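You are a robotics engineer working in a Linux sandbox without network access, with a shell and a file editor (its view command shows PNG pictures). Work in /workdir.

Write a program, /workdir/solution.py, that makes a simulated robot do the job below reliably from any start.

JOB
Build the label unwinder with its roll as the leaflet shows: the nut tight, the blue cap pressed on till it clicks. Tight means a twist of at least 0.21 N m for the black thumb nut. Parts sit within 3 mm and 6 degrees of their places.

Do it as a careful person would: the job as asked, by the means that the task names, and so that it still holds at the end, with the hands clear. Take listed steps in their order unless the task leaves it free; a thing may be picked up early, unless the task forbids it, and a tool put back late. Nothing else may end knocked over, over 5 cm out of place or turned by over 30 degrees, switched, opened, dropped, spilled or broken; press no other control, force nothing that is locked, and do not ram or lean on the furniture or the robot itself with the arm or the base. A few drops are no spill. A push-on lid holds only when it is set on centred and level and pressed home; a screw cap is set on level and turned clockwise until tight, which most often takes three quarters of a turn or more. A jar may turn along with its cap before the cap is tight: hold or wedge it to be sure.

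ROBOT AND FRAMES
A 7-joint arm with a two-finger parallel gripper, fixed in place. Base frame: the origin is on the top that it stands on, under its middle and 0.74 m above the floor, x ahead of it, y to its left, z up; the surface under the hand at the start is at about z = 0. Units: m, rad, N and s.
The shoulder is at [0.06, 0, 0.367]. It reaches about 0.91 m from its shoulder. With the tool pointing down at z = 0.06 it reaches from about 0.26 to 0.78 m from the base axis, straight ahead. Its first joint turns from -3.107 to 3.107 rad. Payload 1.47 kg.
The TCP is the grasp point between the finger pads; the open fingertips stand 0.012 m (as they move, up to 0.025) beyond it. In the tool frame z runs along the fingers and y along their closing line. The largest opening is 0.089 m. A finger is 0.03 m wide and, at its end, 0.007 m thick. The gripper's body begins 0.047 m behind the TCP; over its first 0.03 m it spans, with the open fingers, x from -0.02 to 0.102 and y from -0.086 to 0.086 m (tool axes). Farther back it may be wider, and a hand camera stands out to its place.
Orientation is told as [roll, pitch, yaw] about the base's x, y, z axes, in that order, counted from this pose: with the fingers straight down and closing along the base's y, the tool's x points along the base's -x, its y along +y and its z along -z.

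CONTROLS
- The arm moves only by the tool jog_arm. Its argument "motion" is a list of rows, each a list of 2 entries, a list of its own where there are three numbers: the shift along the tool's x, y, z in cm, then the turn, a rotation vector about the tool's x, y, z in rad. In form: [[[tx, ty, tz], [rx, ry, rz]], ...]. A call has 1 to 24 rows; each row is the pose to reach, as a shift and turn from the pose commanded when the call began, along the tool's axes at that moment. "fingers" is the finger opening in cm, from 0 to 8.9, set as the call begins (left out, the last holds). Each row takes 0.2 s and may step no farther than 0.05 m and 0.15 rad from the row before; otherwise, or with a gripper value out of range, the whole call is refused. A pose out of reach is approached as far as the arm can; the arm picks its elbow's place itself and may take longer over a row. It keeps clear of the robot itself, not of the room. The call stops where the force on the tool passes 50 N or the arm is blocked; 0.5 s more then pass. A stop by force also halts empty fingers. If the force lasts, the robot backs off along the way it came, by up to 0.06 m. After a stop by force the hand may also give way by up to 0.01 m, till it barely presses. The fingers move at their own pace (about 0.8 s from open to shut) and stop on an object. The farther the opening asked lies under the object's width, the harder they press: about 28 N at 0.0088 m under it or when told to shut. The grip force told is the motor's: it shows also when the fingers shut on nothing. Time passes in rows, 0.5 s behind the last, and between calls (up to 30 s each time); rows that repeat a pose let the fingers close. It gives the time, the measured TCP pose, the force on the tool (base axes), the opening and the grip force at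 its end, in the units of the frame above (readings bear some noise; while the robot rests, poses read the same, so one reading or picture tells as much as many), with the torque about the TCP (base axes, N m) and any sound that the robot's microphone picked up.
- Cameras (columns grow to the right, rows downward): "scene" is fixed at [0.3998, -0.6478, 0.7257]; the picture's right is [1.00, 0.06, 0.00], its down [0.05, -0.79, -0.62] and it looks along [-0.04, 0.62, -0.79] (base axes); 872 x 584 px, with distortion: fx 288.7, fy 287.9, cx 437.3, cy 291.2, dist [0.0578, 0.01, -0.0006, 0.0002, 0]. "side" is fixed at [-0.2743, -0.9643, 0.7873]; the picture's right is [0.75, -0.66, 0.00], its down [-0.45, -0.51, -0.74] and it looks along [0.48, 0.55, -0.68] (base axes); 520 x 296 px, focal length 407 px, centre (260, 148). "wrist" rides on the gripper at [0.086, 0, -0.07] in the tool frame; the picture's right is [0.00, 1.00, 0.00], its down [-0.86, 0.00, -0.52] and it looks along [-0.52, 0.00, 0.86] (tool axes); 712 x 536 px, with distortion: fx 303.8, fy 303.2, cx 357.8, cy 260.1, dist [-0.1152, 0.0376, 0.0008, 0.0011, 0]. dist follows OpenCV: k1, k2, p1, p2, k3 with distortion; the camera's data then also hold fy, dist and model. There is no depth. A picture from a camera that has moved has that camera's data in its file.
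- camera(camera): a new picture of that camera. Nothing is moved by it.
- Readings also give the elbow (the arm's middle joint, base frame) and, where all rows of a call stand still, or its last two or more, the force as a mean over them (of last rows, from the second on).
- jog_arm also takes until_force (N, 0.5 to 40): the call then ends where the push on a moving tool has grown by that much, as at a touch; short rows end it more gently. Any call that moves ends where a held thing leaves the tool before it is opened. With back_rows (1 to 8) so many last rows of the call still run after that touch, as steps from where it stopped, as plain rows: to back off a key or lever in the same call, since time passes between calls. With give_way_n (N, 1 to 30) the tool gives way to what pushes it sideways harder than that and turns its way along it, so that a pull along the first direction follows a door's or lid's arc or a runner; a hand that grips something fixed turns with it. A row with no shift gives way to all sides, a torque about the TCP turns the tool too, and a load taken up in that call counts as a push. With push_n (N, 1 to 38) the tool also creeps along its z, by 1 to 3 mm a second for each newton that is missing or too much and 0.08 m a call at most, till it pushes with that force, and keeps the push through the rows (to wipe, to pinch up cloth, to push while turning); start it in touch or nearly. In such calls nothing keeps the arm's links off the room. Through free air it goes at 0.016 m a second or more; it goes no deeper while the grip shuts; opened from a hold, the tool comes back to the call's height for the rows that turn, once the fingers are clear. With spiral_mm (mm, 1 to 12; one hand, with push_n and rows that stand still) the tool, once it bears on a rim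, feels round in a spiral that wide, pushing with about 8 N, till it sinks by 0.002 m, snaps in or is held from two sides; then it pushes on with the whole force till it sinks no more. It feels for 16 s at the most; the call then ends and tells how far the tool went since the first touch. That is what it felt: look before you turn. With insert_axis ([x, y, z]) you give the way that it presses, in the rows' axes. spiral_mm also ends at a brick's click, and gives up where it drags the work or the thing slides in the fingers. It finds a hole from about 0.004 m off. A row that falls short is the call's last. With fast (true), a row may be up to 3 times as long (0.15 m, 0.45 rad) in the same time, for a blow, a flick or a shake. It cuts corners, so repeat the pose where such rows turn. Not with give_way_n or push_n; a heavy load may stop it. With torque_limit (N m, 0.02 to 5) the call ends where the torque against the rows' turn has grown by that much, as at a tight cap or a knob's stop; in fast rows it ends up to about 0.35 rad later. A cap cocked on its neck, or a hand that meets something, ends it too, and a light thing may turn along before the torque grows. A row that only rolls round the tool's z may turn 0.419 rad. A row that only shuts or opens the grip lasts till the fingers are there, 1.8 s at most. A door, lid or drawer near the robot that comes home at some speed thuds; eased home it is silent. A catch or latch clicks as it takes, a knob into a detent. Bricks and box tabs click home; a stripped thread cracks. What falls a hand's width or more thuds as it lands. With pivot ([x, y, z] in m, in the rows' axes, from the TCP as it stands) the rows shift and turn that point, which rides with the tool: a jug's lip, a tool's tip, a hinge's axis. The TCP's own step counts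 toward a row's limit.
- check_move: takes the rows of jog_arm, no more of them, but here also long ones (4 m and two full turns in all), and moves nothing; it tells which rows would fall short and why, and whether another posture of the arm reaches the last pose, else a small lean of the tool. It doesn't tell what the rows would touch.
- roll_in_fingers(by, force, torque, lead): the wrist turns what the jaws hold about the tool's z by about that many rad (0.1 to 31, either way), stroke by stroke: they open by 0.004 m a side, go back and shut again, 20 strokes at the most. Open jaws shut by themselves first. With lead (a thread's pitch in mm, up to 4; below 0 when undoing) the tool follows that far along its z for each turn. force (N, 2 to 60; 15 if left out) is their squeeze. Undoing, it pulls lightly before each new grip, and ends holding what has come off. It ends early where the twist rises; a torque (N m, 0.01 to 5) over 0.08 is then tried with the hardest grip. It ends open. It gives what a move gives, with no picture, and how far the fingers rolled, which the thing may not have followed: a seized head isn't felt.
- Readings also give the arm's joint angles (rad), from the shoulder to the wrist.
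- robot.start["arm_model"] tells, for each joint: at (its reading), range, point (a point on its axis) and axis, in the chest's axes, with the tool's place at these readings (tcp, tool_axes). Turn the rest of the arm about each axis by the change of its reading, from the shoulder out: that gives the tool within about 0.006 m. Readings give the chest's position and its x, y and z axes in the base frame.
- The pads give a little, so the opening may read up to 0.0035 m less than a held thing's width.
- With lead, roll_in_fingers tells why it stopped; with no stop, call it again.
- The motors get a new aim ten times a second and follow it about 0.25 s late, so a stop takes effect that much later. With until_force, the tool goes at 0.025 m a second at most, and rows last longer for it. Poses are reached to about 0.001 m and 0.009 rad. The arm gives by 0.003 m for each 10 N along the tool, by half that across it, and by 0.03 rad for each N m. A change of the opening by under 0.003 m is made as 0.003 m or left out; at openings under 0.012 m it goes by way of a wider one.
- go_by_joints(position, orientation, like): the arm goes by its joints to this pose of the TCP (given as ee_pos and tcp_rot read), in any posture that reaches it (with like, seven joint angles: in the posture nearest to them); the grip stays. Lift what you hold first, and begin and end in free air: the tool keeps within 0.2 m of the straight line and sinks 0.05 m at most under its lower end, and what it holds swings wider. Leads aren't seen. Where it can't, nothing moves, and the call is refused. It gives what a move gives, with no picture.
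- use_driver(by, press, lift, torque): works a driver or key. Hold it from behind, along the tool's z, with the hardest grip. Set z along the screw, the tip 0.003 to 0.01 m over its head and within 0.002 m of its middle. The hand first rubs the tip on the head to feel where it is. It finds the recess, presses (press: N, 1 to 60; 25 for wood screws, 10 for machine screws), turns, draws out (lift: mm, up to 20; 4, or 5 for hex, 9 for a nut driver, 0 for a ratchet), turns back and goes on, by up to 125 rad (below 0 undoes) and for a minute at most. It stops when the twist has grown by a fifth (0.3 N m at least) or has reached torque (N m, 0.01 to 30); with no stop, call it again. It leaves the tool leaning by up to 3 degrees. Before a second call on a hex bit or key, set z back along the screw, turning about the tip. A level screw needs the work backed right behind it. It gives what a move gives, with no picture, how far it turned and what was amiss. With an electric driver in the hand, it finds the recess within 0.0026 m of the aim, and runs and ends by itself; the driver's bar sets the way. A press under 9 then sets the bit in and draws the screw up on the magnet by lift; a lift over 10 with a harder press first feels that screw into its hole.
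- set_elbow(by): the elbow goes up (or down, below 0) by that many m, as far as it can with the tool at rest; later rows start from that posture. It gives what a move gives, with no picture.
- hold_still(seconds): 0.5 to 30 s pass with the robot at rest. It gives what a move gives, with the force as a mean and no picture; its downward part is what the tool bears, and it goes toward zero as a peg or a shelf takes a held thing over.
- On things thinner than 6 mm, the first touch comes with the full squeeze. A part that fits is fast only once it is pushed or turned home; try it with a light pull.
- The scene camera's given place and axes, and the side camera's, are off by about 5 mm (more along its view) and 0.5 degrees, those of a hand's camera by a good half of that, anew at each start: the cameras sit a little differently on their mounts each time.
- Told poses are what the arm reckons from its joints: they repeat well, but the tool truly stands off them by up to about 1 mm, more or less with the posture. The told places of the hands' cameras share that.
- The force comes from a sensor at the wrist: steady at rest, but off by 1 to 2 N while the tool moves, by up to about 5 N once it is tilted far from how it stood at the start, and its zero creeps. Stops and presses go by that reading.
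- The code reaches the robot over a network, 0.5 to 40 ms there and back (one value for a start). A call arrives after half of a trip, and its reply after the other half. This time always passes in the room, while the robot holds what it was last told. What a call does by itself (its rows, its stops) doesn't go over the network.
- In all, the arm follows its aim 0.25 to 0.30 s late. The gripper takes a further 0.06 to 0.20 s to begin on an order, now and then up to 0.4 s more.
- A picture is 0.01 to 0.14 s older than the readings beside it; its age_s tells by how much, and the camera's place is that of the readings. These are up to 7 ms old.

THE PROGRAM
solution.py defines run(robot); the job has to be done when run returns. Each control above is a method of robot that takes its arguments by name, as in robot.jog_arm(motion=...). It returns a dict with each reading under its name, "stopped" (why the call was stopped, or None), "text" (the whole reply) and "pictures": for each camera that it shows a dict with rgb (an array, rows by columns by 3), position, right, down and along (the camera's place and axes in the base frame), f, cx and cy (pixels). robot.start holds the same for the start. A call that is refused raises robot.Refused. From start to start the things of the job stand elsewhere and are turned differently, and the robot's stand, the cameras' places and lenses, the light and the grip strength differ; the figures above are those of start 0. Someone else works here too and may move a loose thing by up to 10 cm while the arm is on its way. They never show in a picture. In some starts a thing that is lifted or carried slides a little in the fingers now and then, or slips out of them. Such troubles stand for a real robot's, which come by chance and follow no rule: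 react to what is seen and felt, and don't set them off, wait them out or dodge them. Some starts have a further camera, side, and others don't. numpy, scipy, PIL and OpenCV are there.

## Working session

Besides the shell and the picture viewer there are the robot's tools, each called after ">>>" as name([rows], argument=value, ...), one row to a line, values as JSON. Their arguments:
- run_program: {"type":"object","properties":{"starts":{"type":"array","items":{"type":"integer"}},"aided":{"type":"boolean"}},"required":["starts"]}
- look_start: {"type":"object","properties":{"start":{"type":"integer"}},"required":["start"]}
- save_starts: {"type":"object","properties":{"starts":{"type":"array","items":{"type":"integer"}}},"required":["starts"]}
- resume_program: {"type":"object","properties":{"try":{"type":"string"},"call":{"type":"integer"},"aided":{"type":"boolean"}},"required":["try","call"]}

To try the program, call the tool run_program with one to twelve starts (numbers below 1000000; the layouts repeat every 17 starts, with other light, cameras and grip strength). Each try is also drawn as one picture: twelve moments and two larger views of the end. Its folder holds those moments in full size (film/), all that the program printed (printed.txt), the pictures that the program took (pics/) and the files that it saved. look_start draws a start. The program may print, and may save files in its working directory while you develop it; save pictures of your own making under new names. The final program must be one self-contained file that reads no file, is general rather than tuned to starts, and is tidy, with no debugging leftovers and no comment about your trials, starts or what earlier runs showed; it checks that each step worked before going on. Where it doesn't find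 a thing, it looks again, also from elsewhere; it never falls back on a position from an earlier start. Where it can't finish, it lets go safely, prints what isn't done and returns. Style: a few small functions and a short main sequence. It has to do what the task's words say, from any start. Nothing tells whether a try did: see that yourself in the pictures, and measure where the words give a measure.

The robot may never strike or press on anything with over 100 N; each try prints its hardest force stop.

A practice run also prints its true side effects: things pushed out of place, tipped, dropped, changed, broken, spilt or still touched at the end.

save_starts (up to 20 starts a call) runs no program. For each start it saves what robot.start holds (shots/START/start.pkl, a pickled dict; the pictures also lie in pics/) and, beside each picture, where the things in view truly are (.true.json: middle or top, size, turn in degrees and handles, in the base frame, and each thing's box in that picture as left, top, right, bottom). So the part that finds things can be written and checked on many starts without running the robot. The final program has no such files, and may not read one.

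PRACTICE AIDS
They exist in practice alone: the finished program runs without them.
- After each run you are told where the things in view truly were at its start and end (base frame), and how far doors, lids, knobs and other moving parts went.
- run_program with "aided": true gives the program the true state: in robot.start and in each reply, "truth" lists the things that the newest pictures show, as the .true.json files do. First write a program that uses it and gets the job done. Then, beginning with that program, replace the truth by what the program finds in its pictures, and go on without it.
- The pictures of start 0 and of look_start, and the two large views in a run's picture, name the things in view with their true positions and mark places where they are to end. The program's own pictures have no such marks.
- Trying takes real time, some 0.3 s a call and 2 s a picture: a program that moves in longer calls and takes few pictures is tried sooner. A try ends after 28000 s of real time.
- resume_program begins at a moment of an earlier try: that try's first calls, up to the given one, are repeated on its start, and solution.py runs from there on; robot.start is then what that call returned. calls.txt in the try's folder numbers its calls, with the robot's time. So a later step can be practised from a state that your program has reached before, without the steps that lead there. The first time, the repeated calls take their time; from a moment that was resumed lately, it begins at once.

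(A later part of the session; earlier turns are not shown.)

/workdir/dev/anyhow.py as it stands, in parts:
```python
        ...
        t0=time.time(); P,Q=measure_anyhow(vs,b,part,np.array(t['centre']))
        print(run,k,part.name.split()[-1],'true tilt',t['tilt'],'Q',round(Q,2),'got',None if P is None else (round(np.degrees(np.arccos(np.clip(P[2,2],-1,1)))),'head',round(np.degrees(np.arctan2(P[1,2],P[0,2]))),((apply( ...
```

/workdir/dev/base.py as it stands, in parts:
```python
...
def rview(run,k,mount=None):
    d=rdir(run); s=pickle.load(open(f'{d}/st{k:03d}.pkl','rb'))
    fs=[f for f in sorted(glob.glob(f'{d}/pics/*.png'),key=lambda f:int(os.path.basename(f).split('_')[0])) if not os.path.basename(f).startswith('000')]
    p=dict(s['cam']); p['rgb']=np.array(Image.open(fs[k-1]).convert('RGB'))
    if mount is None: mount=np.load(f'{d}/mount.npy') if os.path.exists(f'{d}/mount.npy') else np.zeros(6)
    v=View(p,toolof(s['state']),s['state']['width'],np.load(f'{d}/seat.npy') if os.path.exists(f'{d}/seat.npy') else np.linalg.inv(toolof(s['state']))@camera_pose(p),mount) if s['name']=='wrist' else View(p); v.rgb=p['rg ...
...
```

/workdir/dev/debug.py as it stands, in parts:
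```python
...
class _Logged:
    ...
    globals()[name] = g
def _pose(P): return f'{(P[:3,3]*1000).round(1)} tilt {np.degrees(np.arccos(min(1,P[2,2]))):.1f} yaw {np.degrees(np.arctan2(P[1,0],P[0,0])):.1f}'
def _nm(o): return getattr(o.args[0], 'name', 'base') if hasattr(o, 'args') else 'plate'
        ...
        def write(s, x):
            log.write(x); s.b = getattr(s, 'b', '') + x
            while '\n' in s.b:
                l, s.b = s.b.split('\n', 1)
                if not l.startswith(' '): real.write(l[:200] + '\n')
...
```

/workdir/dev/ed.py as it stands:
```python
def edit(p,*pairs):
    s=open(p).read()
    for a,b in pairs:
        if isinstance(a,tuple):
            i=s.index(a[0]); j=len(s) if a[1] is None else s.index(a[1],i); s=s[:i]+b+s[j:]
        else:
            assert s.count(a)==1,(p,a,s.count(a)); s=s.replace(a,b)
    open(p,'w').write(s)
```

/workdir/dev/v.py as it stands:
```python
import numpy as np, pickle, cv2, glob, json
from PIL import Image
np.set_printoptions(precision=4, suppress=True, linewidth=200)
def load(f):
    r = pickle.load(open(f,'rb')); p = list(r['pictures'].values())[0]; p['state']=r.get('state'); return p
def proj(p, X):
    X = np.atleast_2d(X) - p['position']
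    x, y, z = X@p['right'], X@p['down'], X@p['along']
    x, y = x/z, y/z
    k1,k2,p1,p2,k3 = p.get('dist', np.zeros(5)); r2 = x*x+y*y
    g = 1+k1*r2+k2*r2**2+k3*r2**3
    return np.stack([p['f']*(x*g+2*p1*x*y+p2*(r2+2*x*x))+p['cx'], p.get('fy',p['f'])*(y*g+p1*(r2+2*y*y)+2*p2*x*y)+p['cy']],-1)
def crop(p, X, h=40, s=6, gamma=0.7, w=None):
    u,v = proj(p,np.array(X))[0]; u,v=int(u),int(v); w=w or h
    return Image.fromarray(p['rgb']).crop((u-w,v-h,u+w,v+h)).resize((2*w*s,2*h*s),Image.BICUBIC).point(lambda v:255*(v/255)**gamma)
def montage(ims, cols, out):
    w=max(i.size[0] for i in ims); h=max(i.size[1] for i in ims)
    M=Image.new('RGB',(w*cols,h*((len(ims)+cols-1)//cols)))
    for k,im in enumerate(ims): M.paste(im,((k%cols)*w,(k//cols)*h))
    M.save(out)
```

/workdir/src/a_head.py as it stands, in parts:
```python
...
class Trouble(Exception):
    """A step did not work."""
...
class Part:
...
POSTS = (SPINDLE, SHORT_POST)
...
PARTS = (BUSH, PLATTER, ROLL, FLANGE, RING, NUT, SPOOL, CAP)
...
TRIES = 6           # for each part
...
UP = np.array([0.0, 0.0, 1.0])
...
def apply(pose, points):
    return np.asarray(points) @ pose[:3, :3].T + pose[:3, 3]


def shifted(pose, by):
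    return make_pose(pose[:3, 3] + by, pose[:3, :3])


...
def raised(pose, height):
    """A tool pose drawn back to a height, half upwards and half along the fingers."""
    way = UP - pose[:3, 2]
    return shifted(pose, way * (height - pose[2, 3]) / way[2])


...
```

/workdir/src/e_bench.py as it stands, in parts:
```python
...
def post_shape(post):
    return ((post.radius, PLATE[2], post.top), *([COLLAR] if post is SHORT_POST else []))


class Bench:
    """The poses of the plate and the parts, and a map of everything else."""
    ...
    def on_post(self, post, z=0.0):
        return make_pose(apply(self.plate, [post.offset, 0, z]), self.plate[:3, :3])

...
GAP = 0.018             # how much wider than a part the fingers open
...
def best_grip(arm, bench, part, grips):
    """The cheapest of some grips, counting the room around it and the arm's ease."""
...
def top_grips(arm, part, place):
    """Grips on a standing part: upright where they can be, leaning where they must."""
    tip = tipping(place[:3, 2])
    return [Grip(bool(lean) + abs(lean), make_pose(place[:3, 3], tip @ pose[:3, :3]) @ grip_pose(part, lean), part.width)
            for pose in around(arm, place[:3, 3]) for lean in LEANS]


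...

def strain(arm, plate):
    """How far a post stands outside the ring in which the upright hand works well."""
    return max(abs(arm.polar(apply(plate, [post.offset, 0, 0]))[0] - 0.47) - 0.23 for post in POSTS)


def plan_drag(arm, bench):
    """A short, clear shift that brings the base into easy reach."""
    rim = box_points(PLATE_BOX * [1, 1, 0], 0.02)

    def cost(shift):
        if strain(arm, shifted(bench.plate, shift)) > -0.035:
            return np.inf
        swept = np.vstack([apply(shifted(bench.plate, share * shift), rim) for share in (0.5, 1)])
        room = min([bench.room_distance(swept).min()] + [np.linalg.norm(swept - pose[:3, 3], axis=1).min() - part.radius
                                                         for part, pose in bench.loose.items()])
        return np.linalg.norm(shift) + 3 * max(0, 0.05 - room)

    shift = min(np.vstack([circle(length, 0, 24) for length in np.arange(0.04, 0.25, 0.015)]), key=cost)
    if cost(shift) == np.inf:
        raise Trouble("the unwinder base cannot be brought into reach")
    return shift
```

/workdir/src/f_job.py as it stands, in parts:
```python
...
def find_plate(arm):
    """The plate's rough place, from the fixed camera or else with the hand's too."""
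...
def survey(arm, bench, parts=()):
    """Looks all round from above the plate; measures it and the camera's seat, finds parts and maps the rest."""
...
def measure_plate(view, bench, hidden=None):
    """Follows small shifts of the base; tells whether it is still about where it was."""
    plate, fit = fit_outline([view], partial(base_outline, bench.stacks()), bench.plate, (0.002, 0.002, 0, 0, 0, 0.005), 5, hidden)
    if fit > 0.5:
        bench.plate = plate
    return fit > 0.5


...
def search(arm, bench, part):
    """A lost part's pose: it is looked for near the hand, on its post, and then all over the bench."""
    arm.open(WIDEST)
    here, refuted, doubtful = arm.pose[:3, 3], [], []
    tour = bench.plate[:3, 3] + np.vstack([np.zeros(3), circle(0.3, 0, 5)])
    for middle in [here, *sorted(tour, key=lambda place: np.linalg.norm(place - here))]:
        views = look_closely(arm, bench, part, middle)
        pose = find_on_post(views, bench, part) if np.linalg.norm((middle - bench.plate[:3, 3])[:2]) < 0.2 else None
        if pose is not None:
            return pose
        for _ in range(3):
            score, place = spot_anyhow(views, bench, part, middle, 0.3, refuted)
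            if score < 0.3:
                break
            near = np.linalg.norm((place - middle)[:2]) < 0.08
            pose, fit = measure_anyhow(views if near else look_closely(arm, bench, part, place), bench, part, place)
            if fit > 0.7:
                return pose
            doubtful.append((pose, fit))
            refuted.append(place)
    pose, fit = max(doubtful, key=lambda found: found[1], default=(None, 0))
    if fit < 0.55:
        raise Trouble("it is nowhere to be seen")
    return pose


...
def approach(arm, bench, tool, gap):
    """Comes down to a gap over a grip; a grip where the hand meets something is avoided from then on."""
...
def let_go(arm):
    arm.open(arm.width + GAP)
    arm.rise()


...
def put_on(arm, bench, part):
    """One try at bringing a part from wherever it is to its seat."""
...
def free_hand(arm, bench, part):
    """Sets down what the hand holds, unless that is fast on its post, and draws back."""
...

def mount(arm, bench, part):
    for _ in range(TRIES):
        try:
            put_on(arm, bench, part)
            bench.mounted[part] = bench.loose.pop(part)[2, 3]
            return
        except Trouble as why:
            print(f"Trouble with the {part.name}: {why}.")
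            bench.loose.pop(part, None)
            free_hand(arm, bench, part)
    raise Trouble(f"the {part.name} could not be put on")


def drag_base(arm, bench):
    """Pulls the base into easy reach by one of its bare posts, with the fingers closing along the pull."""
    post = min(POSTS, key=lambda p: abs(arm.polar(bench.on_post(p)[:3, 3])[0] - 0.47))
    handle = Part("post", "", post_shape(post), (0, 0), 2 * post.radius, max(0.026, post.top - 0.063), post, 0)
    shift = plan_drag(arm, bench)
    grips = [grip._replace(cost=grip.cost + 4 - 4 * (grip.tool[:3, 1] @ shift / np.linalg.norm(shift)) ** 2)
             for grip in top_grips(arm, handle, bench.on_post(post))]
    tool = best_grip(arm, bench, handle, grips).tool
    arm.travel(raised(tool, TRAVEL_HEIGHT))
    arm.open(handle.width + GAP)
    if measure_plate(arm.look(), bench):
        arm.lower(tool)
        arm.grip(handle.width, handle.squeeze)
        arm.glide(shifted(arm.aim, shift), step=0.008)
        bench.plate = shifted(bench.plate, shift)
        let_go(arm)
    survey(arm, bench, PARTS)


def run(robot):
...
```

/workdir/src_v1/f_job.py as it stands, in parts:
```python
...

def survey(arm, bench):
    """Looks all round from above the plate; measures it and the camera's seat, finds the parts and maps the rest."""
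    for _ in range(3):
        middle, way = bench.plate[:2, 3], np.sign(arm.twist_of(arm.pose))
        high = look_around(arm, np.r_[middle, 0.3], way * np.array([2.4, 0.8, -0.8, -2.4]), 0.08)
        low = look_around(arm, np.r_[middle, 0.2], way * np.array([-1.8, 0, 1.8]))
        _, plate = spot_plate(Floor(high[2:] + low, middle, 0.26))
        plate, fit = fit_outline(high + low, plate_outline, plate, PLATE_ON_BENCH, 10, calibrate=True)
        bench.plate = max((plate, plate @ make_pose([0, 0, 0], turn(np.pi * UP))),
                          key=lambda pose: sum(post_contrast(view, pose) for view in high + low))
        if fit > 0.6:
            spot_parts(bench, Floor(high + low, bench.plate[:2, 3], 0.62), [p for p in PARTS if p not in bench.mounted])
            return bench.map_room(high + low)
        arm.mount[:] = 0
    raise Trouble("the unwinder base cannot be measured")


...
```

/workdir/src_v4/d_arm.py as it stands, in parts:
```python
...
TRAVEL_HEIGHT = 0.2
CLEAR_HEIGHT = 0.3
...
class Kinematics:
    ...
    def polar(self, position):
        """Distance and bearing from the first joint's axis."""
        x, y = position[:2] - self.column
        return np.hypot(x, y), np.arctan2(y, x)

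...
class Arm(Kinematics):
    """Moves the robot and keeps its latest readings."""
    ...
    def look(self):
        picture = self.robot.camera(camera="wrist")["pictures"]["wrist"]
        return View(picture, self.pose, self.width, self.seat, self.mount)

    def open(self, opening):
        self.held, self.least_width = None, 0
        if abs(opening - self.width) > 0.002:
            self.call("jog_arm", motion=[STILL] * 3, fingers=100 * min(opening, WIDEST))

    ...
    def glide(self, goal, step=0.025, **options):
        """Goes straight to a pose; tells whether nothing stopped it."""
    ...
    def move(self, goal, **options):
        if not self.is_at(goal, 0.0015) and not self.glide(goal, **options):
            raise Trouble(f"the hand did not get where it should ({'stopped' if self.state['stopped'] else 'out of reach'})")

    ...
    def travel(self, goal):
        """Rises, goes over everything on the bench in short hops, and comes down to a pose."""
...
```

```bash
cd /workdir && python3 - <<'E'
exec(open('dev/ed.py').read())
edit('src/f_job.py',
 ('''    if fit < 0.55:
        raise Trouble("it is nowhere to be seen")''','''    if fit < 0.55:
        survey(arm, bench)
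        raise Trouble("it is nowhere to be seen")'''),
 (('def mount(',None),'''def drag_base(arm, bench, post):
    """Pulls the base towards easy reach by a bare post, with the fingers closing along the pull."""
    handle = Part("post", "", post_shape(post), (0, 0), 2 * post.radius, max(0.026, post.top - 0.063), post, 0)
    shift = plan_drag(arm, bench)
    grips = [grip._replace(cost=grip.cost + 4 - 4 * (grip.tool[:3, 1] @ shift / np.linalg.norm(shift)) ** 2)
             for grip in top_grips(arm, handle, bench.on_post(post))]
    tool = best_grip(arm, bench, handle, grips).tool
    arm.travel(raised(tool, TRAVEL_HEIGHT))
    arm.open(handle.width + GAP)
    for gap in (0.04, 0):
        if not measure_plate(arm.look(), bench):
            return
        approach(arm, bench, tool, gap)
    arm.grip(handle.width, handle.squeeze)
    arm.glide(shifted(arm.aim, shift), step=0.008)
    bench.plate = shifted(bench.plate, shift)
    let_go(arm)


def bring_base_near(arm, bench):
    """Sees to it that both posts are in easy reach, as long as one of them is bare to pull by."""
    bare = [post for post in POSTS if all(part.post is not post for part in bench.mounted)]
    if bare and strain(arm, bench.plate) > 0:
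        drag_base(arm, bench, min(bare, key=lambda post: post_strain(arm, bench.plate, post)))
        survey(arm, bench)
        if strain(arm, bench.plate) > 0:
            raise Trouble("the unwinder base is out of easy reach")


def mount(arm, bench, part):
    for _ in range(TRIES):
        try:
            bring_base_near(arm, bench)
            put_on(arm, bench, part)
            bench.mounted[part] = bench.loose.pop(part)[2, 3]
            return
        except Trouble as why:
            print(f"Trouble with the {part.name}: {why}.")
            bench.loose.pop(part, None)
            free_hand(arm, bench, part)
    raise Trouble(f"the {part.name} could not be put on")


def run(robot):
    arm, bench = Arm(robot), Bench()
    try:
        bench.plate = find_plate(arm)
        survey(arm, bench)
        for part in PARTS:
            mount(arm, bench, part)
        print("The unwinder is built.")
    except Trouble as why:
        print(f"Stopped: {why}. Not done:", ", ".join(part.name for part in PARTS if part not in bench.mounted))
    with suppress(Trouble):
        arm.open(0.05)
        arm.move(shifted(arm.aim, (CLEAR_HEIGHT - arm.height) * UP))
'''))
edit('src/e_bench.py',
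 (('def strain(','def plan_drag'),'''def post_strain(arm, plate, post):
    """How far a post stands outside the ring in which the upright hand works well."""
    return abs(arm.polar(apply(plate, [post.offset, 0, 0]))[0] - 0.47) - 0.23


def strain(arm, plate):
    return max(post_strain(arm, plate, post) for post in POSTS)


'''))
E
grep -n "survey(" src/*.py dev/*.py
```

```text
src/f_job.py:44:def survey(arm, bench, parts=()):
src/f_job.py:219:        survey(arm, bench)
src/f_job.py:311:        survey(arm, bench)
src/f_job.py:434:        survey(arm, bench)
src/f_job.py:457:        survey(arm, bench)
dev/base.py:27:def resurvey(run,n=7):
dev/debug.py:67:def survey(arm, bench, *a):
dev/debug.py:68:    try: return _survey(arm, bench, *a)
dev/t7.py:2:vs,b=resurvey('009'); t0=time.time(); b.map_room(vs); print(time.time()-t0)
```

```bash
cd /workdir && python3 - <<'E'
exec(open('dev/ed.py').read())
edit('src/f_job.py',
 ('''def survey(arm, bench, parts=()):
    """Looks all round from above the plate; measures it and the camera's seat, finds parts and maps the rest."""
''','''def survey(arm, bench):
    """Looks all round from above the plate; measures it and the camera's seat, finds parts and maps the rest."""
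    parts = [part for part in PARTS if part not in bench.mounted and arm.held is None]
'''))
s=open('dev/debug.py').read().replace("np.arccos(min(1,P[2,2]))","np.arccos(np.clip(P[2,2],-1,1))"); open('dev/debug.py','w').write(s)
E
./mk; sed -n 44,68p src/f_job.py
```

```text
1487 solution.py
def survey(arm, bench):
    """Looks all round from above the plate; measures it and the camera's seat, finds parts and maps the rest."""
    parts = [part for part in PARTS if part not in bench.mounted and arm.held is None]
    for _ in range(3):
        middle = bench.plate[:2, 3]
        views = look_around(arm, np.r_[middle, 0.3], (2.4, 0.8, -0.8, -2.4), 0.08)
        views += look_around(arm, np.r_[middle, TRAVEL_HEIGHT], (1.8, 0, -1.8))
        _, plate = spot_plate(Floor(views[2:], middle, 0.26))
        plate, fit = fit_outline(views, plate_outline, plate, ON_BENCH, 10, calibrate=True)
        posts = partial(base_outline, bench.stacks(with_posts=True))
        bench.plate = max((plate, plate @ tilted([0, 0, 0], np.pi, 0)),
                          key=lambda pose: fit_outline(views, posts, pose, (0.0005, 0.0005, 0, 0, 0, 0), 2)[1])
        if fit > 0.6:
            floor = Floor(views, bench.plate[:2, 3], 0.62)
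            bench.loose = {part: pose for part, pose in bench.loose.items() if part not in parts}
            for part in sorted(parts, key=lambda p: -p.radius):
                find_standing(floor, bench, part)
            return bench.map_room(views)
        arm.mount[:] = 0
    raise Trouble("the unwinder base cannot be measured")


def find_standing(floor, bench, part):
    """Notes a part at the likeliest place where its outline fits, if there is one."""
    taken, refuted = bench.taken(floor), []
```

>>> run_program(starts=[52,60,69,86,103,120])

```text
start 52: the program ran to its end; ended at 555 s after 249 calls; force stops 0; side effects: none; picture: runs/025_start52/film.png
truly, at the start (base frame, m): unwinder base middle [0.181, -0.744, 0.055], turned 123.0 degrees; green bush middle [0.403, -0.564, 0.006], turned -28.0 degrees; grey platter middle [0.204, -0.25, 0.014], turned 92.0 degrees; narrow label roll middle [0.294, -0.548, 0.02], turned -88.0 degrees; orange flange middle [0.382, -0.333, 0.013], turned -8.0 degrees; red brake ring middle [0.437, -0.45, 0.005], turned -74.0 degrees; guide spool middle [0.229, -0.456, 0.026], turned 12.0 degrees; black thumb nut middle [0.286, -0.436, 0.015], turned -51.0 degrees; blue end cap middle [0.179, -0.512, 0.009], turned 105.0 degrees
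truly, at the end (base frame, m): unwinder base middle [0.115, -0.632, 0.055], turned 121.0 degrees; green bush middle [0.133, -0.662, 0.02], turned -89.0 degrees; grey platter middle [0.133, -0.662, 0.04], turned 16.0 degrees; narrow label roll middle [0.133, -0.662, 0.05], turned -157.0 degrees; orange flange middle [0.133, -0.662, 0.075], turned 18.0 degrees; red brake ring middle [0.132, -0.663, 0.093], turned -123.0 degrees; guide spool middle [0.076, -0.568, 0.048], turned -59.0 degrees; black thumb nut middle [0.132, -0.662, 0.112], turned 162.0 degrees; blue end cap middle [0.076, -0.567, 0.084], turned 42.0 degrees
The nut bears a twist of 0.31 N m.
The cap has clicked.
The unwinder is built.

start 60: the program ran to its end; ended at 730 s after 353 calls; force stops 0; side effects: none; picture: runs/025_start60/film.png
truly, at the start (base frame, m): unwinder base middle [0.275, -0.46, 0.055], turned -78.0 degrees; green bush middle [0.394, -0.364, 0.006], turned -94.0 degrees; grey platter middle [0.327, -0.271, 0.014], turned -98.0 degrees; narrow label roll middle [0.269, -0.699, 0.02], turned 92.0 degrees; orange flange middle [0.121, -0.436, 0.013], turned -85.0 degrees; red brake ring middle [0.084, -0.359, 0.005], turned 175.0 degrees; guide spool middle [0.372, -0.695, 0.026], turned -140.0 degrees; black thumb nut middle [0.405, -0.456, 0.015], turned 28.0 degrees; blue end cap middle [0.151, -0.598, 0.009], turned -121.0 degrees; pink bottle middle [0.2, -0.11, 0.044], turned -40.0 degrees; green bottle middle [0.27, -0.11, 0.044], turned 35.0 degrees; green bottle middle [0.2, -0.04, 0.044], turned -65.0 degrees; orange bottle middle [0.27, -0.04, 0.044], turned 10.0 degrees; purple bottle middle [0.34, -0.04, 0.044], turned 85.0 degrees
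truly, at the end (base frame, m): unwinder base middle [0.275, -0.46, 0.055], turned -78.0 degrees; green bush middle [0.267, -0.426, 0.02], turned -25.0 degrees; grey platter middle [0.267, -0.426, 0.04], turned -49.0 degrees; narrow label roll middle [0.267, -0.426, 0.05], turned 119.0 degrees; orange flange middle [0.267, -0.426, 0.075], turned 12.0 degrees; red brake ring middle [0.267, -0.426, 0.093], turned -95.0 degrees; guide spool middle [0.291, -0.534, 0.048], turned -108.0 degrees; black thumb nut middle [0.268, -0.426, 0.112], turned 87.0 degrees; blue end cap middle [0.291, -0.533, 0.084], turned -38.0 degrees; unwinder leaflet middle [0.593, -0.435, 0.133], turned -85.0 degrees
Trouble with the orange flange: the fingers hold nothing.
The nut bears a twist of 0.30 N m.
Trouble with the guide spool: the fingers hold nothing.
Trouble with the guide spool: the fingers hold nothing.
The cap has clicked.
The unwinder is built.

start 69: the program ran to its end; ended at 563 s after 245 calls; force stops 0; side effects: none; picture: runs/025_start69/film.png
truly, at the start (base frame, m): unwinder base middle [0.18, -0.744, 0.055], turned 123.0 degrees; green bush middle [0.403, -0.564, 0.006], turned -29.0 degrees; grey platter middle [0.204, -0.25, 0.014], turned 92.0 degrees; narrow label roll middle [0.294, -0.548, 0.02], turned -88.0 degrees; orange flange middle [0.382, -0.333, 0.013], turned -8.0 degrees; red brake ring middle [0.437, -0.451, 0.005], turned -74.0 degrees; guide spool middle [0.228, -0.456, 0.026], turned 12.0 degrees; black thumb nut middle [0.286, -0.436, 0.015], turned -51.0 degrees; blue end cap middle [0.179, -0.512, 0.009], turned 105.0 degrees
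truly, at the end (base frame, m): unwinder base middle [0.107, -0.621, 0.055], turned 120.0 degrees; green bush middle [0.125, -0.65, 0.02], turned -104.0 degrees; grey platter middle [0.125, -0.651, 0.04], turned 34.0 degrees; narrow label roll middle [0.125, -0.651, 0.05], turned -157.0 degrees; orange flange middle [0.125, -0.651, 0.075], turned -101.0 degrees; red brake ring middle [0.125, -0.65, 0.093], turned -60.0 degrees; guide spool middle [0.069, -0.557, 0.048], turned -60.0 degrees; black thumb nut middle [0.125, -0.651, 0.112], turned 168.0 degrees; blue end cap middle [0.069, -0.556, 0.084], turned 42.0 degrees
Trouble with the grey platter: the fingers hold nothing.
The nut bears a twist of 0.30 N m.
The cap has clicked.
The unwinder is built.

start 86: the program ran to its end; ended at 534 s after 226 calls; force stops 0; side effects: none; picture: runs/025_start86/film.png
truly, at the start (base frame, m): unwinder base middle [0.181, -0.744, 0.055], turned 123.0 degrees; green bush middle [0.403, -0.564, 0.006], turned -28.0 degrees; grey platter middle [0.204, -0.25, 0.014], turned 92.0 degrees; narrow label roll middle [0.294, -0.548, 0.02], turned -88.0 degrees; orange flange middle [0.382, -0.333, 0.013], turned -8.0 degrees; red brake ring middle [0.437, -0.45, 0.005], turned -74.0 degrees; guide spool middle [0.229, -0.456, 0.026], turned 12.0 degrees; black thumb nut middle [0.286, -0.436, 0.015], turned -51.0 degrees; blue end cap middle [0.179, -0.512, 0.009], turned 105.0 degrees; green bottle middle [0.27, -0.16, 0.044], turned 35.0 degrees; pink bottle middle [0.2, -0.16, 0.044], turned -40.0 degrees; purple bottle middle [0.34, -0.09, 0.044], turned 85.0 degrees; orange bottle middle [0.27, -0.09, 0.044], turned 10.0 degrees; green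 bottle middle [0.2, -0.09, 0.044], turned -65.0 degrees; pink bottle middle [0.34, -0.02, 0.044], turned 60.0 degrees; purple bottle middle [0.27, -0.02, 0.044], turned -15.0 degrees
truly, at the end (base frame, m): unwinder base middle [0.108, -0.62, 0.055], turned 121.0 degrees; green bush middle [0.126, -0.65, 0.02], turned -106.0 degrees; grey platter middle [0.126, -0.65, 0.04], turned 15.0 degrees; narrow label roll middle [0.126, -0.65, 0.05], turned -156.0 degrees; orange flange middle [0.126, -0.65, 0.075], turned -97.0 degrees; red brake ring middle [0.126, -0.65, 0.093], turned -62.0 degrees; guide spool middle [0.069, -0.556, 0.048], turned -60.0 degrees; black thumb nut middle [0.126, -0.65, 0.112], turned 162.0 degrees; blue end cap middle [0.069, -0.556, 0.084], turned 42.0 degrees
The nut bears a twist of 0.33 N m.
The cap has clicked.
The unwinder is built.

start 103: the program ran to its end; ended at 532 s after 242 calls; force stops 0; side effects: none; picture: runs/025_start103/film.png
truly, at the start (base frame, m): unwinder base middle [0.181, -0.744, 0.055], turned 123.0 degrees; green bush middle [0.403, -0.564, 0.006], turned -28.0 degrees; grey platter middle [0.204, -0.25, 0.014], turned 92.0 degrees; narrow label roll middle [0.294, -0.548, 0.02], turned -88.0 degrees; orange flange middle [0.382, -0.333, 0.013], turned -8.0 degrees; red brake ring middle [0.437, -0.45, 0.005], turned -74.0 degrees; guide spool middle [0.229, -0.456, 0.026], turned 12.0 degrees; black thumb nut middle [0.286, -0.436, 0.015], turned -51.0 degrees; blue end cap middle [0.179, -0.512, 0.009], turned 105.0 degrees; unwinder leaflet middle [0.607, -0.497, 0.133], turned -92.0 degrees; green bottle middle [0.27, -0.16, 0.044], turned 35.0 degrees; purple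 bottle middle [0.34, -0.09, 0.044], turned 85.0 degrees; pink bottle middle [0.2, -0.16, 0.044], turned -40.0 degrees; orange bottle middle [0.27, -0.09, 0.044], turned 10.0 degrees; pink bottle middle [0.34, -0.02, 0.044], turned 60.0 degrees
truly, at the end (base frame, m): unwinder base middle [0.115, -0.632, 0.055], turned 121.0 degrees; green bush middle [0.133, -0.661, 0.02], turned -105.0 degrees; grey platter middle [0.133, -0.661, 0.04], turned 15.0 degrees; narrow label roll middle [0.133, -0.661, 0.05], turned -157.0 degrees; orange flange middle [0.133, -0.661, 0.075], turned -98.0 degrees; red brake ring middle [0.132, -0.662, 0.093], turned -123.0 degrees; guide spool middle [0.076, -0.568, 0.048], turned -59.0 degrees; black thumb nut middle [0.133, -0.662, 0.112], turned 169.0 degrees; blue end cap middle [0.076, -0.567, 0.084], turned 42.0 degrees
The nut bears a twist of 0.33 N m.
The cap has clicked.
The unwinder is built.

start 120: the program ran to its end; ended at 508 s after 234 calls; force stops 0; side effects: none; picture: runs/025_start120/film.png
truly, at the start (base frame, m): unwinder base middle [0.181, -0.744, 0.055], turned 123.0 degrees; green bush middle [0.403, -0.564, 0.006], turned -28.0 degrees; grey platter middle [0.204, -0.25, 0.014], turned 92.0 degrees; narrow label roll middle [0.294, -0.548, 0.02], turned -88.0 degrees; orange flange middle [0.382, -0.333, 0.013], turned -8.0 degrees; red brake ring middle [0.437, -0.45, 0.005], turned -74.0 degrees; guide spool middle [0.229, -0.456, 0.026], turned 12.0 degrees; black thumb nut middle [0.286, -0.436, 0.015], turned -51.0 degrees; blue end cap middle [0.179, -0.512, 0.009], turned 105.0 degrees; pink bottle middle [0.2, -0.16, 0.044], turned -40.0 degrees; green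 bottle middle [0.27, -0.16, 0.044], turned 35.0 degrees; green bottle middle [0.2, -0.09, 0.044], turned -65.0 degrees; orange bottle middle [0.27, -0.09, 0.044], turned 10.0 degrees; purple bottle middle [0.34, -0.09, 0.044], turned 85.0 degrees; orange bottle middle [0.2, -0.02, 0.044], turned -90.0 degrees; purple bottle middle [0.27, -0.02, 0.044], turned -15.0 degrees
truly, at the end (base frame, m): unwinder base middle [0.117, -0.633, 0.055], turned 122.0 degrees; green bush middle [0.136, -0.663, 0.02], turned -105.0 degrees; grey platter middle [0.136, -0.663, 0.04], turned 24.0 degrees; narrow label roll middle [0.136, -0.663, 0.05], turned -156.0 degrees; orange flange middle [0.136, -0.663, 0.075], turned -98.0 degrees; red brake ring middle [0.135, -0.663, 0.093], turned -57.0 degrees; guide spool middle [0.077, -0.57, 0.048], turned -59.0 degrees; black thumb nut middle [0.136, -0.663, 0.112], turned 161.0 degrees; blue end cap middle [0.077, -0.57, 0.084], turned 42.0 degrees
The nut bears a twist of 0.32 N m.
The cap has clicked.
The unwinder is built.
```

```bash
cd /workdir && for s in 52 69 86 103 120; do ./lg 025_start$s 16 30 | grep "fit base" | head -2; done; r=025_start60; grep -n "Trouble" runs/$r/log.txt; n=$(grep -B6 "guide spool: the fingers" runs/$r/log.txt | grep "^  #" | head -1 | sed -E 's/^  #([0-9]+).*/\1/'); ./lk $r $((n-6)) $((n+125)) | cut -c1-150 | head -120
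```

```text
 fit base [ 180.9 -744.1 0. ] yaw 123.5 d=[ 0.1 -0.1 0. ] q=0.83 
 fit base [ 181.3 -744.3 0. ] yaw 123.4 d=[ 0.3 -0.1 0. ] q=0.73 
 fit base [ 179.5 -744.4 0. ] yaw 123.3 d=[0. 0.3 0. ] q=0.83 
 fit base [ 180. -744.8 0. ] yaw 123.2 d=[ 0.5 -0.3 0. ] q=0.63 
 fit base [ 180.1 -744.6 0. ] yaw 123.5 d=[ 0. -0.1 0. ] q=0.84 
 fit base [ 181.5 -744.9 0. ] yaw 123.3 d=[ 1.4 -0.4 0. ] q=0.52 
 fit base [ 181.1 -744.4 0. ] yaw 123.3 d=[ 0.5 -0.3 0. ] q=0.86 
 fit base [ 181.3 -744.3 0. ] yaw 123.2 d=[0.2 0. 0. ] q=0.70 
 fit base [ 181. -743.3 0. ] yaw 123.3 d=[ 0.3 -0.1 0. ] q=0.81 
 fit base [ 181.2 -743.3 0. ] yaw 123.0 d=[ 0.2 -0. 0. ] q=0.67 
190:Trouble with the orange flange: the fingers hold nothing.
391:Trouble with the guide spool: the fingers hold nothing.
561:Trouble with the guide spool: the fingers hold nothing.
 #189 {m: 1} p=[0.3597,-0.6691,0.1996] r=[-0.004,0.349,1.991] w=0.048 
 #190 {m: 3,fingers: 3.8} p=[0.3607,-0.6695,0.1997] r=[-0.004,0.349,1.991] w=0.0381 
 #192 {m: 4} p=[0.3651,-0.6807,0.1251] r=[-0.004,0.349,1.991] w=0.0381 
 #193 {m: 11,uf: 8} p=[0.3694,-0.6898,0.0742] r=[-0.003,0.351,1.991] w=0.0381 
 #195 {m: 9,uf: 8} p=[0.3721,-0.6963,0.0336] r=[-0.003,0.349,1.991] w=0.0381 
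 #196 {m: 4,fingers: 1.0} p=[0.3721,-0.6964,0.0338] r=[-0.003,0.349,1.991] w=0.0249 
 #197 {m: 2,uf: 7} p=[0.3726,-0.6957,0.046] r=[-0.002,0.349,1.991] w=0.0249 
 #198 {m: 7} p=[0.3617,-0.6715,0.1962] r=[-0.003,0.349,1.991] w=0.0099 stopped in row 7: the held thing left the tool; the commanded pose is
Trouble with the guide spool: the fingers hold nothing.
 #199 {m: 3,fingers: 2.79} p=[0.3618,-0.6719,0.1958] r=[-0.004,0.351,1.991] w=0.0279 
 #201 {m: 1} p=[0.3583,-0.6638,0.1962] r=[-0.004,0.351,1.991] w=0.0889 
 measure_anyhow guide spool [ 358.1 -577. 12.3] tilt 71.6 yaw 133.9 Q=0.97 mid [ 0.3423 -0.5581 0.0205] 
 #216 {m: 2} p=[0.3522,-0.5703,0.2006] r=[0.003,-0.255,2.26] w=0.0889 
 #217 {m: 3,fingers: 3.8} p=[0.3521,-0.5702,0.2003] r=[0.003,-0.255,2.26] w=0.0376 
 #219 {m: 4} p=[0.3461,-0.5628,0.1255] r=[-0.002,-0.253,2.269] w=0.0376 
 #220 {m: 9,uf: 8} p=[0.3425,-0.5586,0.0836] r=[-0.002,-0.253,2.269] w=0.0376 
 #222 {m: 8,uf: 8} p=[0.3397,-0.5552,0.0446] r=[-0.002,-0.253,2.269] w=0.0376 
 #223 {m: 4,fingers: 1.0} p=[0.3398,-0.5551,0.0445] r=[-0.002,-0.253,2.269] w=0.0255 
 #224 {m: 2,uf: 7} p=[0.3401,-0.5555,0.056] r=[-0.002,-0.253,2.269] w=0.0255 
 #225 {m: 6} p=[0.3514,-0.5692,0.2005] r=[-0.002,-0.253,2.269] w=0.0255 
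 #227 {m: 2} p=[0.3378,-0.5443,0.1998] r=[-0.002,-0.251,2.269] w=0.0255 
 #232 {m: 4} p=[0.1071,-0.5319,0.125] r=[-0.005,1.066,-0.286] Tz=0.42 w=0.0255 
 #233 {m: 17,uf: 8} p=[0.0679,-0.52,0.0553] r=[-0.002,1.068,-0.286] Tz=0.45 w=0.0255 
 #234 {m: 15,uf: 4} p=[0.0544,-0.5162,0.0307] r=[-0.004,1.068,-0.286] Tz=0.41 w=0.0255 
 #235 {m: 3,fingers: 4.35} p=[0.0534,-0.5157,0.0296] r=[-0.004,1.068,-0.286] Tz=0.43 w=0.0436 
 #236 {m: 8} p=[0.15,-0.5439,0.1996] r=[0.0,1.066,-0.284] Tz=0.45 w=0.0436 
 measure_anyhow guide spool [ -6.6 -510.2 13. ] tilt 90.0 yaw -2.8 Q=0.89 mid [ 0.0194 -0.5115 0.013 ] 
 #255 {m: 3,fingers: 3.8} p=[0.067,-0.5142,0.2] r=[-0.002,-0.552,3.096] Tz=0.13 w=0.0385 
 #257 {m: 4} p=[0.0451,-0.512,0.1245] r=[-0.003,-0.553,3.096] Tz=0.13 w=0.0381 
 #258 {m: 12,uf: 8} p=[0.0302,-0.5118,0.0719] r=[-0.002,-0.552,3.095] Tz=0.13 w=0.0381 
 #260 {m: 9,uf: 8} p=[0.0191,-0.5117,0.0319] r=[-0.002,-0.552,3.095] Tz=0.13 w=0.0381 
 #261 {m: 4,fingers: 1.0} p=[0.0197,-0.5127,0.0335] r=[0.0,-0.553,3.095] Tz=0.14 w=0.0196 
 #262 {m: 2,uf: 7} p=[0.0197,-0.5115,0.0437] r=[-0.002,-0.552,3.096] Tz=0.15 w=0.0196 
 #263 {m: 7} p=[0.0423,-0.5118,0.1248] r=[-0.002,-0.552,3.096] Tz=0.14 w=0.0099 stopped in row 4: the held thing left the tool; the commande
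Trouble with the guide spool: the fingers hold nothing.
 #264 {m: 3,fingers: 2.79} p=[0.0421,-0.5118,0.1249] r=[-0.002,-0.552,3.096] Tz=0.13 w=0.0279 
 #265 {m: 4} p=[0.0639,-0.5123,0.1994] r=[-0.002,-0.55,3.098] Tz=0.11 w=0.0279 
 measure_anyhow guide spool [ -4.2 -489.5 13. ] tilt 90.0 yaw -7.0 Q=0.90 mid [ 0.0216 -0.4927 0.013 ] 
 #276 {m: 3,fingers: 3.8} p=[0.0687,-0.4987,0.1993] r=[-0.002,-0.551,3.021] Tz=0.14 w=0.0385 
 #278 {m: 4} p=[0.0475,-0.4958,0.1254] r=[-0.002,-0.552,3.02] Tz=0.14 w=0.0385 
 #279 {m: 12,uf: 8} p=[0.0334,-0.4945,0.0715] r=[-0.002,-0.552,3.022] Tz=0.14 w=0.0385 
 #281 {m: 9,uf: 8} p=[0.0216,-0.4929,0.0313] r=[-0.002,-0.552,3.022] Tz=0.15 w=0.0385 
 #282 {m: 4,fingers: 1.0} p=[0.0217,-0.4929,0.0314] r=[-0.002,-0.552,3.022] Tz=0.15 w=0.0229 
 #283 {m: 2,uf: 7} p=[0.0216,-0.4928,0.0438] r=[-0.002,-0.552,3.022] Tz=0.15 w=0.0229 
 #284 {m: 7} p=[0.0657,-0.4978,0.1998] r=[-0.002,-0.55,3.021] Tz=0.15 w=0.0229 
 #291 {m: 4} p=[0.065,-0.5135,0.125] r=[0.0,0.944,-2.775] w=0.0229 
 #292 {m: 16,uf: 8} p=[0.099,-0.5005,0.0544] r=[-0.002,0.942,-2.777] w=0.0229 
 #293 {m: 15,uf: 4} p=[0.1114,-0.4962,0.0286] r=[0.0,0.944,-2.775] w=0.0229 
 #294 {m: 3,fingers: 4.09} p=[0.1114,-0.496,0.0274] r=[0.0,0.944,-2.775] w=0.0405 
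 #295 {m: 8} p=[0.0287,-0.5272,0.1999] r=[-0.002,0.944,-2.777] w=0.0405 
 measure_anyhow guide spool [ 126.9 -490.2 0. ] yaw 0.0 Q=0.87 mid [ 0.1269 -0.4902 0.026 ] 
 #312 {m: 3,fingers: 3.8} p=[0.1271,-0.4904,0.2004] r=[0.002,-0.002,1.703] w=0.0381 
 #314 {m: 4} p=[0.1272,-0.4907,0.125] r=[0.002,-0.002,1.702] w=0.0381 
 #315 {m: 11,uf: 8} p=[0.1272,-0.4903,0.0709] r=[0.002,-0.002,1.703] w=0.0381 
 #317 {m: 9,uf: 8} p=[0.1272,-0.4903,0.0301] r=[0.002,-0.002,1.703] w=0.0381 
 #318 {m: 4,fingers: 1.0} p=[0.1272,-0.4903,0.0301] r=[0.002,-0.002,1.703] w=0.0216 
 #319 {m: 3,uf: 7} p=[0.1273,-0.4899,0.0423] r=[0.002,-0.002,1.703] w=0.0216 
 #320 {m: 7} p=[0.1278,-0.4902,0.2007] r=[0.002,-0.002,1.703] w=0.0216 
```

```bash
cd /workdir && python3 - <<'E'
exec(open('dev/ed.py').read())
edit('src/f_job.py',
 (('''    for gap in (0.04, 0):
        if not measure_plate''','def bring_base_near'),'''    if measure_plate(arm.look(), bench):
        approach(arm, bench, tool, 0)
        arm.grip(handle.width, handle.squeeze)
        arm.glide(shifted(arm.aim, shift), step=0.008)
        bench.plate = shifted(bench.plate, shift)
        let_go(arm)


'''))
E
./mk; for r in 024_start59 024_start61; do for n in $(grep -B8 "swung" runs/$r/log.txt | grep "^  #" | tail -1 | sed -E 's/^  #([0-9]+).*/\1/'); do echo == $r $n; W=200 ./lg $r $((n-8)) $((n+3)) | grep -v "spot_" | awk '/^ fit/{c++; if(c>6)next} /#/{c=0} {print}'; done; done
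```

```text
1485 solution.py
```

```bash
cd /workdir && for r in 024_start59 024_start61; do n=$(awk '/^  #/{n=substr($1,2)} /swung/{print n}' runs/$r/log.txt); echo == $r $n; W=170 ./lg $r $((n-9)) $((n+8)) | grep -v "spot_" | awk '/^ fit/{c++; split($0,a,"q="); if(c>2 && a[2]+0<0.55)next} /#/{c=0} {print}'; done
```

```text
== 024_start59 183
 #174 pic 39 wrist
 fit black thumb nut [ 383.8 -415.3 0. ] yaw -0.0 d=[-0.2 0.6 0. ] q=1.00 
 fit black thumb nut [ 383.8 -415.3 0. ] yaw -0.0 d=[-0.2 0.6 0. ] q=1.00 
 fit black thumb nut [ 383.7 -415.3 0. ] yaw -0.0 d=[-2.2 1.6 0. ] q=1.00 
 fit black thumb nut [ 383.8 -415.3 0. ] yaw -0.0 d=[-2.2 1.6 0. ] q=1.00 
 #175 {m: 9,until_force: 8} t=275.9 p=[0.3836,-0.4154,0.033] r=[-0.004,0.0,2.234] F=[0.1,0.1,0.0] w=0.0496 g=0.1 
 #176 {m: 4,fingers: 2.0999} t=277.6 p=[0.3836,-0.4156,0.0333] r=[-0.004,0.0,2.234] F=[0.1,-0.1,0.7] w=0.0304 g=23.9 
 #177 {m: 2,until_force: 7} t=278.6 p=[0.3836,-0.4156,0.0452] r=[-0.004,0.0,2.234] F=[0.0,0.3,-0.3] w=0.0304 g=19.7 
 #178 {m: 7} t=280.6 p=[0.3832,-0.4149,0.1998] r=[-0.004,0.0,2.234] F=[-0.1,-0.1,-0.4] w=0.0304 g=23.5 
 #179 go_by {} t=282.1 p=[0.2647,-0.3547,0.1999] r=[0.0,-0.002,2.244] F=[0.3,0.1,-0.3] w=0.0304 g=24.1 
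 #180 go_by {} t=283.2 p=[0.1465,-0.2941,0.2001] r=[-0.007,-0.002,2.156] F=[0.1,-0.1,-0.2] w=0.0304 g=24.2 
 #181 {m: 1} t=284.0 p=[0.147,-0.294,0.1857] r=[-0.007,-0.002,2.156] F=[0.0,0.0,-0.2] w=0.0304 g=24.1 
 #182 {m: 5,until_force: 8} t=285.5 p=[0.1468,-0.2943,0.1652] r=[-0.007,-0.004,2.156] F=[0.2,0.1,-0.3] w=0.0304 g=24.1 
 #183 pic 40 wrist
 fit black thumb nut [ 146.9 -293.1 131.8] tilt 0.2 yaw -4.5 d=[ 0.1 0.9 -0.1] q=0.21 
 fit black thumb nut [ 146.5 -293.2 128.5] tilt 0.2 yaw -4.5 d=[-0.3 0.8 0.6] q=0.27 
 fit black thumb nut [ 142.3 -287.6 136.5] tilt 23.9 yaw -1.9 d=[-2.7 3.6 -0.8] q=0.61 
 fit black thumb nut [ 141.9 -286.8 135.5] tilt 23.3 yaw -2.0 d=[-1. 1.3 -3.1] q=0.73 
Trouble with the black thumb nut: it has swung in the fingers.
 #184 {m: 3,until_force: 7} t=287.5 p=[0.147,-0.2944,0.1775] r=[-0.007,-0.002,2.156] F=[0.2,0.2,-0.4] w=0.0304 g=24.4 
 #185 {m: 1} t=288.2 p=[0.1466,-0.2944,0.1999] r=[-0.007,-0.002,2.156] F=[0.1,0.1,-0.3] w=0.0304 g=24.4 
 #186 pic 41 wrist
 fit black thumb nut [ 141.5 -287.1 170.3] tilt 23.4 yaw -2.0 d=[-0.7 0.7 -0.9] q=0.71 
 fit black thumb nut [ 141.4 -287.1 170.3] tilt 23.6 yaw -2.0 d=[-0.7 0.7 3.1] q=0.66 
 fit black thumb nut [ 141.7 -287.2 170.2] tilt 22.4 yaw -2.2 d=[-1.8 2.6 0.4] q=0.72 
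 fit black thumb nut [ 140.2 -284.7 173.9] tilt 37.2 yaw 1.8 d=[-0.8 1.3 0.9] q=0.61 
 fit black thumb nut [ 140.2 -284.6 174.6] tilt 38.9 yaw 2.4 d=[ 0.4 -0.4 -6.2] q=0.64 
 #187 go_by {} t=291.9 p=[0.1176,-0.4182,0.1995] r=[-0.005,0.206,2.639] F=[0.2,0.3,-0.5] w=0.0304 g=24.2 
 #188 go_by {} t=293.6 p=[0.0894,-0.541,0.1998] r=[0.0,0.404,-3.086] F=[0.2,0.1,-0.4] w=0.0304 g=24.4 
 #189 {m: 4} t=295.0 p=[0.1046,-0.5396,0.125] r=[0.0,0.402,-3.087] F=[0.0,0.0,-0.3] w=0.0304 g=23.9 
 #190 {m: 15,until_force: 8} t=298.5 p=[0.1195,-0.5392,0.0561] r=[0.0,0.402,-3.087] F=[0.4,0.2,-0.3] w=0.0304 g=24.2 
 #191 {m: 14,until_force: 4} t=300.8 p=[0.1218,-0.5397,0.0447] r=[0.0,0.402,-3.087] F=[0.2,0.2,0.7] w=0.0304 g=23.9 stopped in row 9: the force on the tool changed by as 
== 024_start61 202
 #193 {m: 12,until_force: 8} t=468.8 p=[0.4351,-0.4086,0.0681] r=[0.004,0.002,1.711] F=[0.1,0.1,0.4] w=0.0356 g=0.0 
 #194 pic 39 wrist
 fit blue end cap [ 435.7 -408.7 0. ] yaw 0.0 d=[0.2 0. 0. ] q=0.97 
 fit blue end cap [ 435.7 -408.7 0. ] yaw 0.0 d=[0.2 0.1 0. ] q=0.97 
 fit blue end cap [ 435.7 -408.7 0. ] yaw 0.0 d=[ 1.2 -2. 0. ] q=0.99 
 fit blue end cap [ 435.7 -408.7 0. ] yaw 0.0 d=[ 1.2 -2. 0. ] q=0.99 
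 #195 {m: 9,until_force: 8} t=471.3 p=[0.4357,-0.4088,0.0282] r=[0.004,0.002,1.711] F=[-0.3,0.2,-0.5] w=0.0356 g=0.1 
 #196 {m: 4,fingers: 0.7999} t=473.1 p=[0.4358,-0.4087,0.0281] r=[0.004,0.002,1.711] F=[-0.1,-0.2,-0.1] w=0.0179 g=25.9 
 #197 {m: 3,until_force: 7} t=474.3 p=[0.4359,-0.409,0.0404] r=[0.004,0.002,1.711] F=[0.1,0.2,-0.2] w=0.0179 g=25.4 
 #198 {m: 7} t=476.3 p=[0.4351,-0.4083,0.2] r=[0.004,0.002,1.711] F=[0.3,0.1,-0.3] w=0.0179 g=26.0 
 #199 go_by {} t=479.1 p=[0.3189,-0.403,0.2001] r=[0.005,0.005,-2.941] F=[0.2,0.3,-0.3] w=0.0179 g=25.7 
 #200 {m: 2} t=480.1 p=[0.3195,-0.4039,0.155] r=[0.005,0.005,-2.943] F=[0.3,-0.4,0.0] w=0.0179 g=25.1 
 #201 {m: 5,until_force: 8} t=481.7 p=[0.319,-0.4035,0.1353] r=[0.004,0.005,-2.943] F=[0.1,-0.1,0.0] w=0.0179 g=25.3 
 #202 pic 40 wrist
 fit blue end cap [ 317.7 -403.5 106.5] yaw 93.3 d=[-1.4 0.1 -0.7] q=0.78 
 fit blue end cap [ 317.7 -403.7 106.3] tilt 0.2 yaw 93.3 d=[-1.3 -0.2 3.1] q=0.86 
 fit blue end cap [ 317.9 -403.4 106.8] yaw 93.3 d=[-1.2 0.2 -5.4] q=0.78 
 fit blue end cap [ 320.3 -402.8 106.7] tilt 19.1 yaw 93.9 d=[-0.8 0.3 -0.7] q=0.75 
 fit blue end cap [ 319.4 -403.1 110.4] tilt 15.4 yaw 93.6 d=[-1.7 0.1 -2. ] q=0.88 
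 fit blue end cap [ 317.5 -403.5 107.4] tilt 7.9 yaw 93.4 d=[0.5 0.5 0. ] q=0.86 
 fit blue end cap [ 317.3 -403.5 107.1] tilt 6.4 yaw 93.4 d=[0.4 0.5 3.7] q=0.87 
 fit blue end cap [ 317.8 -403.4 108.2] tilt 11.7 yaw 93.5 d=[ 0.9 0.6 -4.2] q=1.00 
Trouble with the blue end cap: it has swung in the fingers.
 #203 {m: 2,until_force: 7} t=483.1 p=[0.3191,-0.4037,0.1477] r=[0.005,0.005,-2.943] F=[0.1,0.0,-0.4] w=0.0179 g=25.6 
 #204 {m: 3} t=484.3 p=[0.3193,-0.4034,0.2005] r=[0.005,0.005,-2.943] F=[-0.2,0.1,-0.5] w=0.0179 g=25.8 
 #205 pic 41 wrist
 fit blue end cap [ 318. -403.2 173.3] tilt 11.7 yaw 93.5 d=[-0.1 0.1 -0.1] q=0.98 
 #206 go_by {} t=487.5 p=[0.1873,-0.4641,0.2002] r=[0.0,0.134,1.838] F=[0.2,-0.3,-0.5] w=0.0179 g=25.2 
 #207 {m: 4} t=488.9 p=[0.1887,-0.4689,0.1252] r=[0.0,0.134,1.84] F=[0.3,-0.2,0.0] w=0.0179 g=25.5 
 #208 {m: 15,until_force: 8} t=492.5 p=[0.1897,-0.4735,0.0541] r=[0.0,0.134,1.84] F=[0.2,0.2,-0.2] w=0.0179 g=25.4 
 #209 {m: 14,until_force: 4} t=495.9 p=[0.1904,-0.4752,0.0287] r=[0.002,0.135,1.838] F=[-0.9,0.8,1.9] w=0.0179 g=25.2 
 #210 {m: 3,fingers: 3.5900} t=497.5 p=[0.1903,-0.4751,0.0277] r=[0.002,0.134,1.84] F=[0.2,-0.2,0.1] w=0.0359 g=0.2 
```

```bash
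cd /workdir && cat > /tmp/c.py <<'E'
exec(open('dev/base.py').read())
ims=[Image.fromarray(rview('024_start59',k).rgb).crop((250,230,470,470)).resize((660,720),Image.BICUBIC).point(lambda v:255*(v/255)**0.6) for k in (40,41)]
o=Image.new('RGB',(1320,720)); [o.paste(im,(660*i,0)) for i,im in enumerate(ims)]; o.save('/tmp/a.png')
E
python3 /tmp/c.py; W=170 ./lg 024_start59 191 215 | grep -v "^ fit\|spot_"
```

```text
 #191 {m: 14,until_force: 4} t=300.8 p=[0.1218,-0.5397,0.0447] r=[0.0,0.402,-3.087] F=[0.2,0.2,0.7] w=0.0304 g=23.9 stopped in row 9: the force on the tool changed by as 
 #192 {m: 3,fingers: 4.84} t=302.4 p=[0.121,-0.5393,0.0445] r=[0.0,0.402,-3.087] F=[0.0,0.3,-0.1] w=0.048 g=0.1 
 #193 {m: 7} t=304.4 p=[0.0887,-0.5407,0.1997] r=[0.002,0.402,-3.087] F=[0.1,-0.1,-0.1] w=0.048 g=0.1 
 #194 {m: 3,fingers: 6.6000} t=305.7 p=[0.0887,-0.5408,0.1997] r=[0.002,0.402,-3.087] F=[0.1,0.0,-0.5] w=0.0659 g=0.0 
 #195 {m: 3,fingers: 8.9} t=307.3 p=[0.0887,-0.5408,0.1997] r=[0.002,0.402,-3.087] F=[0.1,0.1,-0.3] w=0.0888 g=0.1 
 #196 go_by {} t=308.3 p=[0.1153,-0.5273,0.2002] r=[0.004,0.204,-2.874] F=[0.4,0.2,-0.3] w=0.0888 g=0.0 
 #197 go_by {} t=309.4 p=[0.1421,-0.5128,0.2001] r=[0.0,-0.004,-2.658] F=[0.2,0.1,-0.1] w=0.0888 g=0.1 
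 #198 pic 42 wrist
 #199 go_by {} t=312.3 p=[0.0918,-0.6007,0.2004] r=[-0.005,-0.002,1.625] F=[0.3,0.1,0.1] w=0.0888 g=0.0 
 #200 pic 43 wrist
 #201 go_by {} t=315.3 p=[0.0327,-0.5192,0.2002] r=[-0.003,-0.002,-0.375] F=[-0.1,-0.1,0.0] w=0.0888 g=0.1 
 #202 pic 44 wrist
 measure_anyhow black thumb nut [ 130.6 -538.7 0. ] yaw 0.0 Q=0.98 truth [] mid [ 0.1306 -0.5387 0.0145] 
 #203 go_by {} t=321.5 p=[0.1309,-0.5388,0.2] r=[0.002,0.0,1.703] F=[0.0,0.1,0.0] w=0.0888 g=0.0 
 #204 {m: 3,fingers: 4.9} t=323.2 p=[0.1309,-0.5388,0.1999] r=[0.002,0.0,1.703] F=[-0.1,0.1,-0.1] w=0.0489 g=0.0 
 #205 pic 45 wrist
 #206 {m: 4} t=324.8 p=[0.1305,-0.5396,0.1248] r=[0.002,-0.002,1.703] F=[0.1,-0.1,-0.2] w=0.0489 g=0.0 
 #207 {m: 11,until_force: 8} t=327.5 p=[0.131,-0.5396,0.0732] r=[0.002,0.0,1.703] F=[0.2,0.1,0.0] w=0.0489 g=0.0 
 #208 pic 46 wrist
 #209 {m: 1} t=328.4 p=[0.1303,-0.5381,0.0732] r=[0.002,0.0,1.703] F=[0.1,0.1,-0.1] w=0.0489 g=0.0 
 #210 {m: 9,until_force: 8} t=330.8 p=[0.1303,-0.5382,0.0329] r=[0.002,0.0,1.703] F=[0.2,0.0,0.0] w=0.0489 g=0.0 
 #211 {m: 4,fingers: 2.0999} t=332.6 p=[0.1302,-0.5382,0.033] r=[0.002,0.0,1.703] F=[0.0,-0.1,0.3] w=0.0304 g=22.7 
 #212 {m: 3,until_force: 7} t=333.7 p=[0.1307,-0.538,0.0447] r=[0.002,-0.002,1.703] F=[0.2,0.1,-0.3] w=0.0304 g=22.8 
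 #213 {m: 7} t=335.7 p=[0.1305,-0.5382,0.2004] r=[0.002,0.0,1.703] F=[-0.2,0.0,-0.2] w=0.0304 g=22.8 
 #214 go_by {} t=337.1 p=[0.1385,-0.4162,0.2] r=[-0.004,-0.002,1.906] F=[0.0,-0.1,-0.3] w=0.0304 g=23.3 
 #215 go_by {} t=338.4 p=[0.1471,-0.294,0.2001] r=[0.005,-0.002,2.161] F=[0.0,-0.1,-0.2] w=0.0304 g=23.1 
```

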